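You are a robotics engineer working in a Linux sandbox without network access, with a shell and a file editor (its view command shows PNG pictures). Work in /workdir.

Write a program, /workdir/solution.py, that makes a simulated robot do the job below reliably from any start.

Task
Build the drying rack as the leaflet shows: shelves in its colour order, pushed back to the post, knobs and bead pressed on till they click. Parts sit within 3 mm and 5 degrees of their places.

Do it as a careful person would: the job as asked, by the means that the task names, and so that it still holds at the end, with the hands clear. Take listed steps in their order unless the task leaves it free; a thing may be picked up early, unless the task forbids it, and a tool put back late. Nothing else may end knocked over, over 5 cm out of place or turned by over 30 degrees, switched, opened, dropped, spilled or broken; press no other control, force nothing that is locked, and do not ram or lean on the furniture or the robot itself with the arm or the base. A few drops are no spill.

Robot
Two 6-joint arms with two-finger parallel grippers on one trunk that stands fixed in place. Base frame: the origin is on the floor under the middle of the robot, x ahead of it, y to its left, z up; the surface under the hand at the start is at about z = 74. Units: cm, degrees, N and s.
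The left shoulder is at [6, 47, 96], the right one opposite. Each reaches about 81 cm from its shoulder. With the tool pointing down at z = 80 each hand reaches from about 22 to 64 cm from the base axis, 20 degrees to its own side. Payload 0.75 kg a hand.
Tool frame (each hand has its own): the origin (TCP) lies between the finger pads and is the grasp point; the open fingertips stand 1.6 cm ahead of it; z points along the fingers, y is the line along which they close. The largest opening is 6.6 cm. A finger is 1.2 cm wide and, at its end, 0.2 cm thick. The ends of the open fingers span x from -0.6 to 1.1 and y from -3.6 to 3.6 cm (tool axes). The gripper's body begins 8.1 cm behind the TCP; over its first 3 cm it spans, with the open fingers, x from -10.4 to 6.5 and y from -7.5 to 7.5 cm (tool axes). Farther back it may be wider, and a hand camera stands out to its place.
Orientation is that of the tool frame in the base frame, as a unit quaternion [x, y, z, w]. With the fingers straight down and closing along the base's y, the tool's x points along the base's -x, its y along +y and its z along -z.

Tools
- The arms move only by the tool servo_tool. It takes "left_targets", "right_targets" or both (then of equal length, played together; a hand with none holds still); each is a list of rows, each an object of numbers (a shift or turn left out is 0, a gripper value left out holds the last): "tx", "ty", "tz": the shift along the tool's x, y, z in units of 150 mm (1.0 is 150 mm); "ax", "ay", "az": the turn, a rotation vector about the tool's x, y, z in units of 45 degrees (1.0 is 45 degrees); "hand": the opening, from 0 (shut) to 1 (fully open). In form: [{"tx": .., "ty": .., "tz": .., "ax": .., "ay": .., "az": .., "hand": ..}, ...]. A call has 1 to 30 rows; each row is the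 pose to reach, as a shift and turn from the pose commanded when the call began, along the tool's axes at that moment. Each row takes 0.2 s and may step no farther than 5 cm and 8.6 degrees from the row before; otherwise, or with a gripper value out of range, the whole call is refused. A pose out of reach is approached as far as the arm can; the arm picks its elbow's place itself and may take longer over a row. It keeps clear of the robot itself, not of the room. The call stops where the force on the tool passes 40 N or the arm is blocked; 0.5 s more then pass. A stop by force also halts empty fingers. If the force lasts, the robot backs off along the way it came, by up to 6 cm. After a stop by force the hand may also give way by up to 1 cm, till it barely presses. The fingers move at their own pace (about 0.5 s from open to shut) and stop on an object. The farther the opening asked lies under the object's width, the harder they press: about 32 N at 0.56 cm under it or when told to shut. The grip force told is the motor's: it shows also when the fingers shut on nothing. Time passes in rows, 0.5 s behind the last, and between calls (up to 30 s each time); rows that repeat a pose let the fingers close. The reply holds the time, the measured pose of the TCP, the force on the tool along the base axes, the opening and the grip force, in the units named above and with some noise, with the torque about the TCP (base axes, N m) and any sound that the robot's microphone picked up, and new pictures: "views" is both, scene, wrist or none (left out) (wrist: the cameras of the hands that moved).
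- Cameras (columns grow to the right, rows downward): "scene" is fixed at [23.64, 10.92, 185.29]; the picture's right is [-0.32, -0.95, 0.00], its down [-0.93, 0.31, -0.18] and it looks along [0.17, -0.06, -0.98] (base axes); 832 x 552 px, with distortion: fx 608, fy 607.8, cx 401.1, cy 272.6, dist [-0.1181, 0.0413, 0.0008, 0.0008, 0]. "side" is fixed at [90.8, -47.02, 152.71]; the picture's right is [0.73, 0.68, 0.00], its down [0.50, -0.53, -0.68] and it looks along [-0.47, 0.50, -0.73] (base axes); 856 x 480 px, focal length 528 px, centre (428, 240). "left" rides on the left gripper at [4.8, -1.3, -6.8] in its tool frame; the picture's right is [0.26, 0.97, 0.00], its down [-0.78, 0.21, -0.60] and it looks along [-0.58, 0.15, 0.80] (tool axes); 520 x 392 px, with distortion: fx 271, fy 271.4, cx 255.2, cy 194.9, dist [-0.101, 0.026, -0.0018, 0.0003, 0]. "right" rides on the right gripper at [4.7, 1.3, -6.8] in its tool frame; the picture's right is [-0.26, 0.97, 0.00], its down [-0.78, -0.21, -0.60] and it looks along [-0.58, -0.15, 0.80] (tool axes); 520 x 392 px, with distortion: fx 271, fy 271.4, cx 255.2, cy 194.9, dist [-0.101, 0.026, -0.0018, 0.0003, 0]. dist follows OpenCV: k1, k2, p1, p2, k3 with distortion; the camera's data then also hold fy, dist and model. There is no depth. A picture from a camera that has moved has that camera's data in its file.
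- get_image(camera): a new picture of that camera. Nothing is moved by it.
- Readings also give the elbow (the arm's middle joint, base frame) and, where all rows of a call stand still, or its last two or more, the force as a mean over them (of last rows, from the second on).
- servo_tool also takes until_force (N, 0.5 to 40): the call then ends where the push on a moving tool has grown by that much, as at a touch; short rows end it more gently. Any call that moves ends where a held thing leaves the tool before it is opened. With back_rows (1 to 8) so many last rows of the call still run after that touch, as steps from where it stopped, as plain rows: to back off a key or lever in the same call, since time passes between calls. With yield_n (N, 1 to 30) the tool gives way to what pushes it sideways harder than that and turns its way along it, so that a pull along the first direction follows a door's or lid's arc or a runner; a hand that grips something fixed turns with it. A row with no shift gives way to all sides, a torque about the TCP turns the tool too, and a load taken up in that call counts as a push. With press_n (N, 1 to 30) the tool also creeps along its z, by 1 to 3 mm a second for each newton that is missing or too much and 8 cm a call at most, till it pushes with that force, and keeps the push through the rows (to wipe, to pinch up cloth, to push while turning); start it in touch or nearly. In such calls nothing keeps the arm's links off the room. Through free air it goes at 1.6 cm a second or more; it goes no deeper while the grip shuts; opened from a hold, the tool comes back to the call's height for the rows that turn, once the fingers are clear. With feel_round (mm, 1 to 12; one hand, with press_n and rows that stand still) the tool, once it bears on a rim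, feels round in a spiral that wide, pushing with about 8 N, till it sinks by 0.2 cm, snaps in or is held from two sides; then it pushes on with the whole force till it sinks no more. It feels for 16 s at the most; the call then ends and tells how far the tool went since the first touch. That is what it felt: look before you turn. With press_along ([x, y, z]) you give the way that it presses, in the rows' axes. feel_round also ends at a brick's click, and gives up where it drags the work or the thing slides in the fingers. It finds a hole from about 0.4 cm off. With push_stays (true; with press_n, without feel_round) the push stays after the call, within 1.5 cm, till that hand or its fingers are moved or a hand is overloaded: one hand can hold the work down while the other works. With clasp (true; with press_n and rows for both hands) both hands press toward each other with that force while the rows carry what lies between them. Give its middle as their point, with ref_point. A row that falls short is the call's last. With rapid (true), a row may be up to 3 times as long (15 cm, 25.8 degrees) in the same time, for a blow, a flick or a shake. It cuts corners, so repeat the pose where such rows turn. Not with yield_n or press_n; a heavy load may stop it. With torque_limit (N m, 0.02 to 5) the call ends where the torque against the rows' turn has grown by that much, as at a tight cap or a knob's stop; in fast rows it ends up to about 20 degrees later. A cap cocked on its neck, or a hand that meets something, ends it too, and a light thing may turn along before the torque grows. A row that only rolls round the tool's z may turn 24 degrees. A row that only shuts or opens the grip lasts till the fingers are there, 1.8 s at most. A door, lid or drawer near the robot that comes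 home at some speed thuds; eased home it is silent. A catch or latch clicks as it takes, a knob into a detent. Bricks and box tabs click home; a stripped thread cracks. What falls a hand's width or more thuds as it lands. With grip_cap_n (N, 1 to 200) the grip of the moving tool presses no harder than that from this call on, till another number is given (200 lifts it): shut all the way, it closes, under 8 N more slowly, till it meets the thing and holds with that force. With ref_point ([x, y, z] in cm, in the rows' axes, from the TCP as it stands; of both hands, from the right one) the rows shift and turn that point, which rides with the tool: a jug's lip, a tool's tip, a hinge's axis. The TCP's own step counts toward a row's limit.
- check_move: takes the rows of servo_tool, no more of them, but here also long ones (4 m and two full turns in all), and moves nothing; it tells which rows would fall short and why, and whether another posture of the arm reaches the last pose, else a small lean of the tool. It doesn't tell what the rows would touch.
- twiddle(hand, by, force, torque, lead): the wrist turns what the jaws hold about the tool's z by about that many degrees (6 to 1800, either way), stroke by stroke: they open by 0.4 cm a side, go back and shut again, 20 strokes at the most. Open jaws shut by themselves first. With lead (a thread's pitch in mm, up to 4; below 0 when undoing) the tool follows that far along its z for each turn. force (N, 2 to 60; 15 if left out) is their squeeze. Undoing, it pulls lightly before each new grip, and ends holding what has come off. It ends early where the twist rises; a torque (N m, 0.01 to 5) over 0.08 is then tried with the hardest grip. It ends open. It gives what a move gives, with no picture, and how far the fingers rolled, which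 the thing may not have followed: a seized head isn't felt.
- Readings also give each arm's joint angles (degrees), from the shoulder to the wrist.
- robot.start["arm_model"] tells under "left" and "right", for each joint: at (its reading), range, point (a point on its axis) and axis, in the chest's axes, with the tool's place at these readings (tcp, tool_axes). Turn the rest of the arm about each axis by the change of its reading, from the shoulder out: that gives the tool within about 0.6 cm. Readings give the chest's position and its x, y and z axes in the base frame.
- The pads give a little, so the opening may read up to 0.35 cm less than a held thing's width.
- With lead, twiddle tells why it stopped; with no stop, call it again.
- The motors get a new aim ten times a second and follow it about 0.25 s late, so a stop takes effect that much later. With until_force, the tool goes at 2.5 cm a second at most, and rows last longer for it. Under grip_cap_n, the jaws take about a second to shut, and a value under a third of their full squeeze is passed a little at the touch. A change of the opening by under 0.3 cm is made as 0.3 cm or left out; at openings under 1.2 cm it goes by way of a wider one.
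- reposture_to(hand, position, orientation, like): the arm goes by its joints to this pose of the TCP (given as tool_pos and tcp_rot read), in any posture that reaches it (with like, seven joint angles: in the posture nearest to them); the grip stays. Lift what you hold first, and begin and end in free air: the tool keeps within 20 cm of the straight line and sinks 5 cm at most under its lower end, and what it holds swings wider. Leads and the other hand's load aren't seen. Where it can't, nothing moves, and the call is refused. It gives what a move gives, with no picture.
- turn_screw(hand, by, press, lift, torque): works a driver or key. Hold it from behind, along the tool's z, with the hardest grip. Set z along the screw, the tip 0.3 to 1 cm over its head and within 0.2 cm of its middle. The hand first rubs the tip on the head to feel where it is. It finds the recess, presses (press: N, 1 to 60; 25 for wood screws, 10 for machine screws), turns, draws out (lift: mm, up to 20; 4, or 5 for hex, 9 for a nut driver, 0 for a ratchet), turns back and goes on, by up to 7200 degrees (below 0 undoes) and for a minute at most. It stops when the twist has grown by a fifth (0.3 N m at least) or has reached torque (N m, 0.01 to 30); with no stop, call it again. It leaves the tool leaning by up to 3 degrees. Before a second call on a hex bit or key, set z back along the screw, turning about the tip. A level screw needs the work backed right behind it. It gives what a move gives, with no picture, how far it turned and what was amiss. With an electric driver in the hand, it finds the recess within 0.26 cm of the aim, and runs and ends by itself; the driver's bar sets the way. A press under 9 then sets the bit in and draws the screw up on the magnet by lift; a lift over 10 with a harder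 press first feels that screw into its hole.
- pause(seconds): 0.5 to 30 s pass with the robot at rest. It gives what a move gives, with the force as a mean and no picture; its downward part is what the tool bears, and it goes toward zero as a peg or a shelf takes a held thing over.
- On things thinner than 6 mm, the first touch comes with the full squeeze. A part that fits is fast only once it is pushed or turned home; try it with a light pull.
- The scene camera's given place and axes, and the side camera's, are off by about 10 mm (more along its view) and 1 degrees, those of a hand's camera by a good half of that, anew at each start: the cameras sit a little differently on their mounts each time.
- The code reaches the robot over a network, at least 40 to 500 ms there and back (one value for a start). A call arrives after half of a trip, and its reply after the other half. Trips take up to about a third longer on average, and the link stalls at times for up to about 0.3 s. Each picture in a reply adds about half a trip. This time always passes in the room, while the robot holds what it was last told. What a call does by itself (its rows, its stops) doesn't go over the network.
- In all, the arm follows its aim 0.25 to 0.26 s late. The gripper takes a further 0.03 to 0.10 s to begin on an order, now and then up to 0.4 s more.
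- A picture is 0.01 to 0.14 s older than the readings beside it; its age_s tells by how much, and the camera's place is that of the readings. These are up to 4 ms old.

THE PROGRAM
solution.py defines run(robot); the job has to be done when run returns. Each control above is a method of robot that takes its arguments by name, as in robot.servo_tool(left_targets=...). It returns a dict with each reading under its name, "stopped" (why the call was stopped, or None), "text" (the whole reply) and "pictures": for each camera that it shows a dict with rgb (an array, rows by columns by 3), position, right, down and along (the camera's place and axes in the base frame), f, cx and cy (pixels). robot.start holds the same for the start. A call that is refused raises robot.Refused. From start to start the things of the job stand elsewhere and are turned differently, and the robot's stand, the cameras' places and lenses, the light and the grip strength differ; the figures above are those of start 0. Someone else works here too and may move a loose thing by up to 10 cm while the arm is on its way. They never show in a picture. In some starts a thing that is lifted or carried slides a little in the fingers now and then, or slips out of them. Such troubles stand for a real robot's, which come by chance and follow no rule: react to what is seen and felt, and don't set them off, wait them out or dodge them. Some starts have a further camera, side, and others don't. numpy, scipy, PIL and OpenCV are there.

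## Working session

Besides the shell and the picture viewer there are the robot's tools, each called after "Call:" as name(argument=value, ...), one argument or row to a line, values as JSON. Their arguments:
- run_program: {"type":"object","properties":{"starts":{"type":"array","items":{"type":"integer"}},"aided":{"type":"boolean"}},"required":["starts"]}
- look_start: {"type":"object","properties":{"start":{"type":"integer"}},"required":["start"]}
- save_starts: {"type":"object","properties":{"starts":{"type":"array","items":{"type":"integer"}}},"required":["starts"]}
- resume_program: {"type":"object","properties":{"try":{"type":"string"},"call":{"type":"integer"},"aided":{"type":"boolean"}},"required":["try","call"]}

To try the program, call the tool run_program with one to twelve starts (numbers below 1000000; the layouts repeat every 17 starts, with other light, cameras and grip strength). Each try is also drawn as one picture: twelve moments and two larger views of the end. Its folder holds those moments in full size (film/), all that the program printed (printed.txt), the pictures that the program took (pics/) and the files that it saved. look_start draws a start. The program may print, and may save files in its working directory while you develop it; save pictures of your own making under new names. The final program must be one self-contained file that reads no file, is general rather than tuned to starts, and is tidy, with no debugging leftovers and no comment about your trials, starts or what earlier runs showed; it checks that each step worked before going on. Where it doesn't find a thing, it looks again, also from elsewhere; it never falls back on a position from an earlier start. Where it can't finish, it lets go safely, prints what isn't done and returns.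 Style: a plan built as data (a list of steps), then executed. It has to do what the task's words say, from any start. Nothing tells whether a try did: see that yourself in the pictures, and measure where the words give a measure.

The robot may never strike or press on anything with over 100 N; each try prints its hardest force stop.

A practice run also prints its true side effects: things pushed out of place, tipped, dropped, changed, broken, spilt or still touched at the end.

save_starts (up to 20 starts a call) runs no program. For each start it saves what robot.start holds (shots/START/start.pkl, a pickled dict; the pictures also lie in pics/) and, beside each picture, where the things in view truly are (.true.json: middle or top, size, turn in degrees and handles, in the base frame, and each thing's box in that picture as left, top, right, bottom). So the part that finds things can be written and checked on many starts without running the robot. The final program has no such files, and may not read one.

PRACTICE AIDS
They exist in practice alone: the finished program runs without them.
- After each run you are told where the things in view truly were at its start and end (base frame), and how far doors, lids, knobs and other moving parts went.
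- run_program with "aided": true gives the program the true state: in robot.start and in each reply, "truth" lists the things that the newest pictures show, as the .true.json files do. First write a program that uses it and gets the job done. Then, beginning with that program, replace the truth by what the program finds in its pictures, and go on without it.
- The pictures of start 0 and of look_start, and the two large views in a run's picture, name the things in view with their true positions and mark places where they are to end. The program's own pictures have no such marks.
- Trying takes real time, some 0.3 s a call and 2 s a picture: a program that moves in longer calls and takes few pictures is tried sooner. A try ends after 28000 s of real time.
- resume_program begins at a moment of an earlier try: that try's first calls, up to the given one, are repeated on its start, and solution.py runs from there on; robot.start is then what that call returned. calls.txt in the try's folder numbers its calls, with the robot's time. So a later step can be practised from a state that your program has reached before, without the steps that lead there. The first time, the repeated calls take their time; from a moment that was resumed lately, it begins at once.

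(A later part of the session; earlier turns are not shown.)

View /tmp/final_ends_0.png

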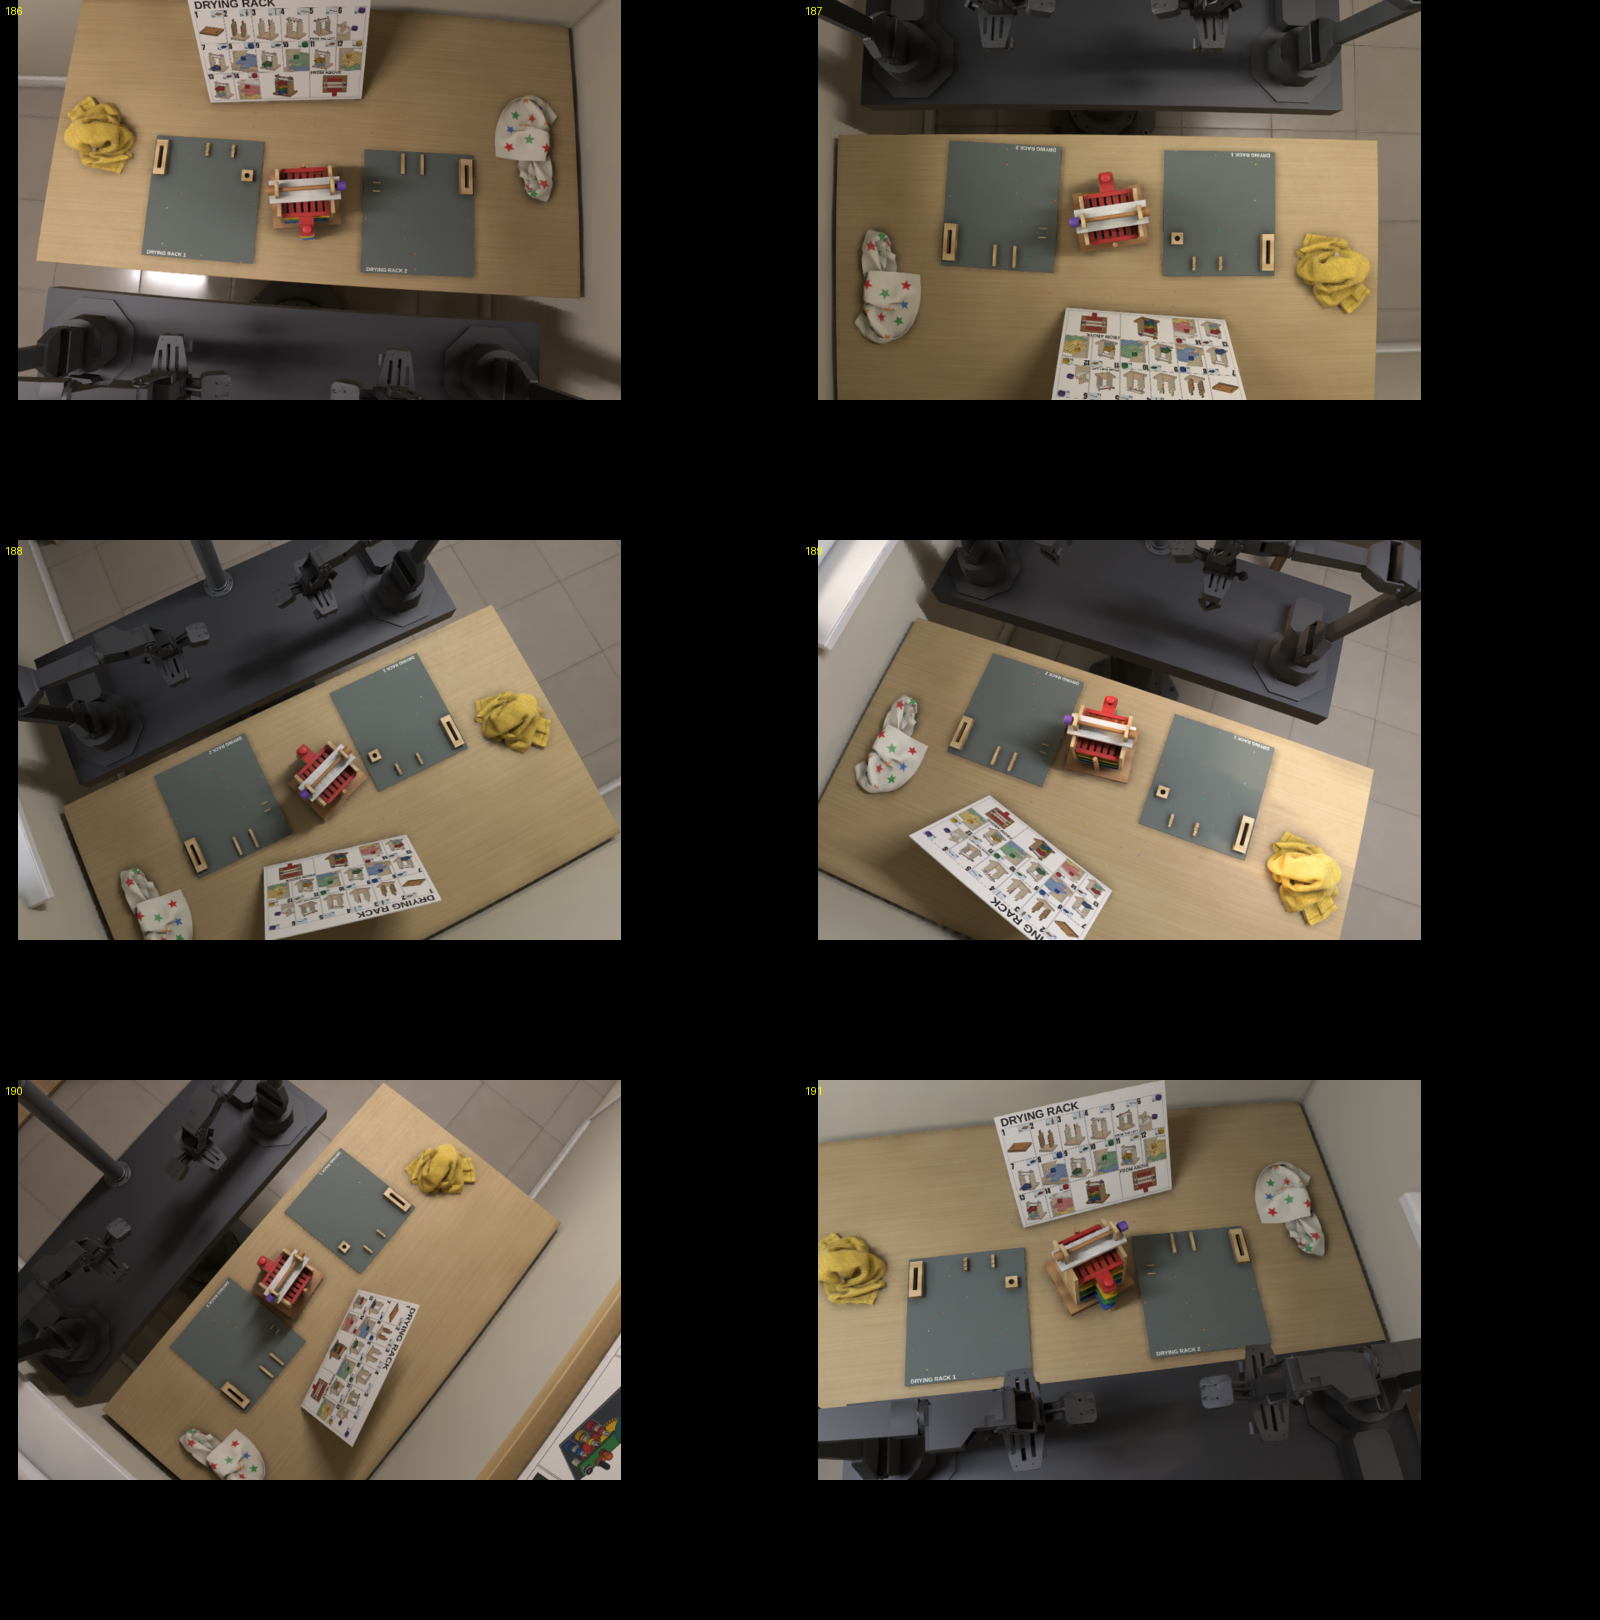

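View /tmp/final_ends_1.png

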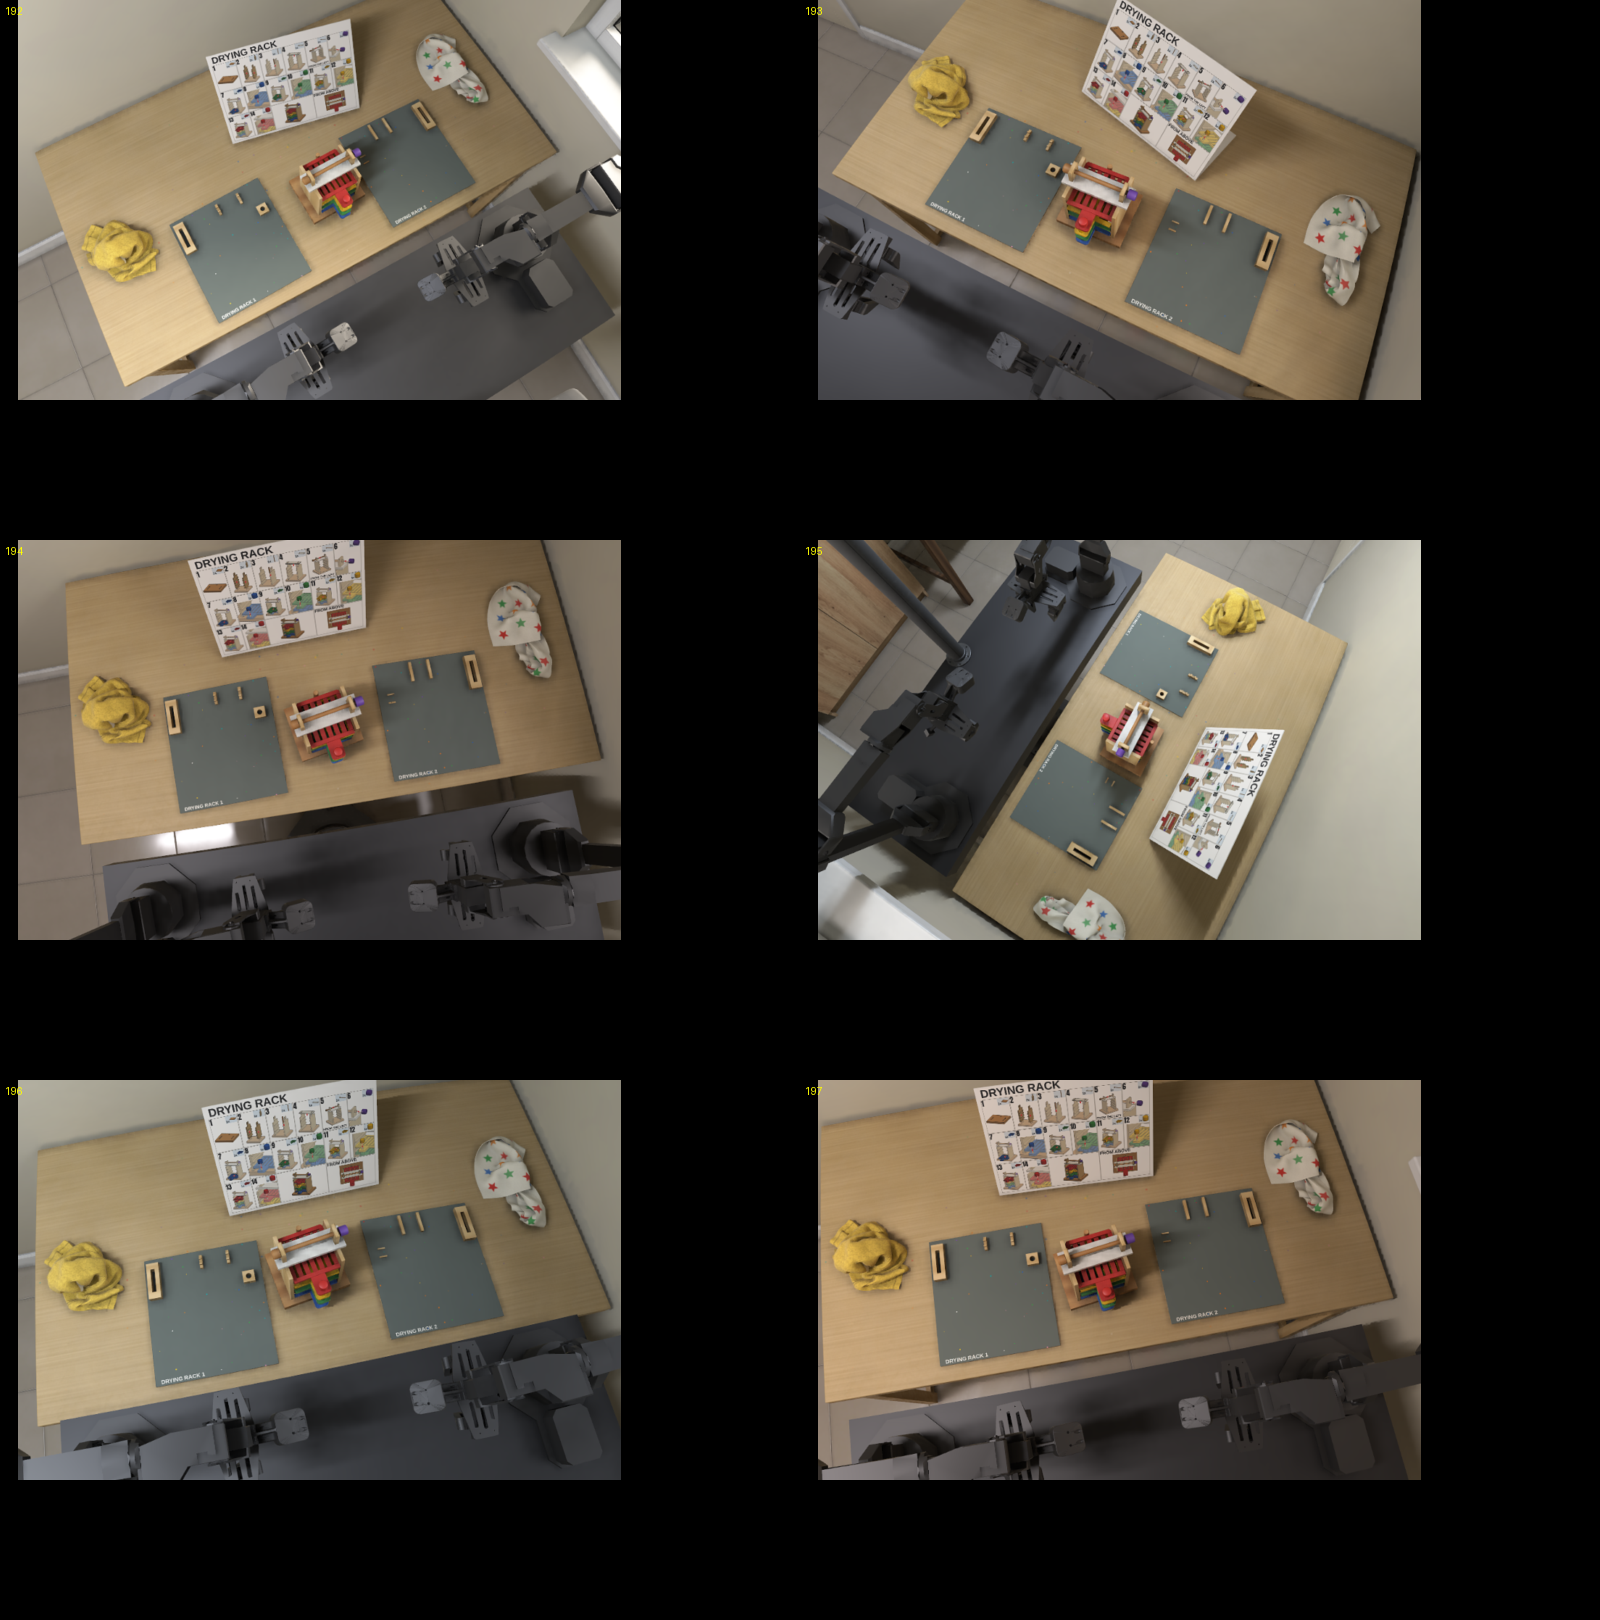

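```bash
cd /workdir && python -m py_compile solution.py && grep -n -E "^import|^from|open\(|imwrite|\.save\(|pickle|truth|print\(|TODO|debug" solution.py; sed -n 1,25p solution.py; sed -n 3345,3377p solution.py; cmp solution.py runs/062_start186/solution.py && echo identical
```

```text
1:import itertools
2:import math
3:from dataclasses import dataclass
5:import cv2
6:import numpy as np
7:from scipy.sparse.csgraph import dijkstra
8:from scipy.spatial import ConvexHull
9:from scipy.spatial.transform import Rotation
3282:                print("%s: %s" % (step.text, trouble))
3336:            print("while getting clear: %s" % trouble)
3375:            print("Not done: " + "; ".join(left.text for left in PLAN[number:]))
3377:    print("The rack is built.")
import itertools
import math
from dataclasses import dataclass

import cv2
import numpy as np
from scipy.sparse.csgraph import dijkstra
from scipy.spatial import ConvexHull
from scipy.spatial.transform import Rotation


# ---------------------------------------------------------------- geometry
# Lengths are in cm, angles in radians; a pose is a 4 x 4 matrix.

EX, EY, EZ = np.eye(3)
DEG = np.pi / 180


def unit(v):
    v = np.asarray(v, float)
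    return v / np.linalg.norm(v, axis=-1, keepdims=True)


def norm(v):
    return float(np.linalg.norm(v))


@dataclass
class Step:
    text: str
    action: object
    arguments: tuple = ()


PLAN = [
    Step("look over the table", Worker.survey),
    Step("read the leaflet", Worker.take_order),
    Step("set the base straight", Worker.square_base),
    *[Step("fit the " + name, Worker.fit, (name,)) for name in (*PANELS, "post")],
    Step("push the base back", Worker.push_base),
    *[Step("fit the " + name, Worker.fit, (name,)) for name in ("yoke", "rod")],
    Step("press the bead on", Worker.fit_bead),
    Step("make room for the shelves", Worker.push_base),
    *[step for level in range(len(RAILS)) for step in (Step("slide shelf %d in" % (level + 1), Worker.fit_shelf, (level,)),
                                                       Step("press knob %d on" % (level + 1), Worker.fit_knob, (level,)),
                                                       Step("check the rack up to shelf %d" % (level + 1), Worker.check, (level,)))],
    Step("take the hands away", Worker.stand_aside),
]


def run(robot):
    worker = Worker(robot)
    for number, step in enumerate(PLAN):
        if worker.perform(step):
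            worker.give_up()
            print("Not done: " + "; ".join(left.text for left in PLAN[number:]))
            return
    print("The rack is built.")
identical
```

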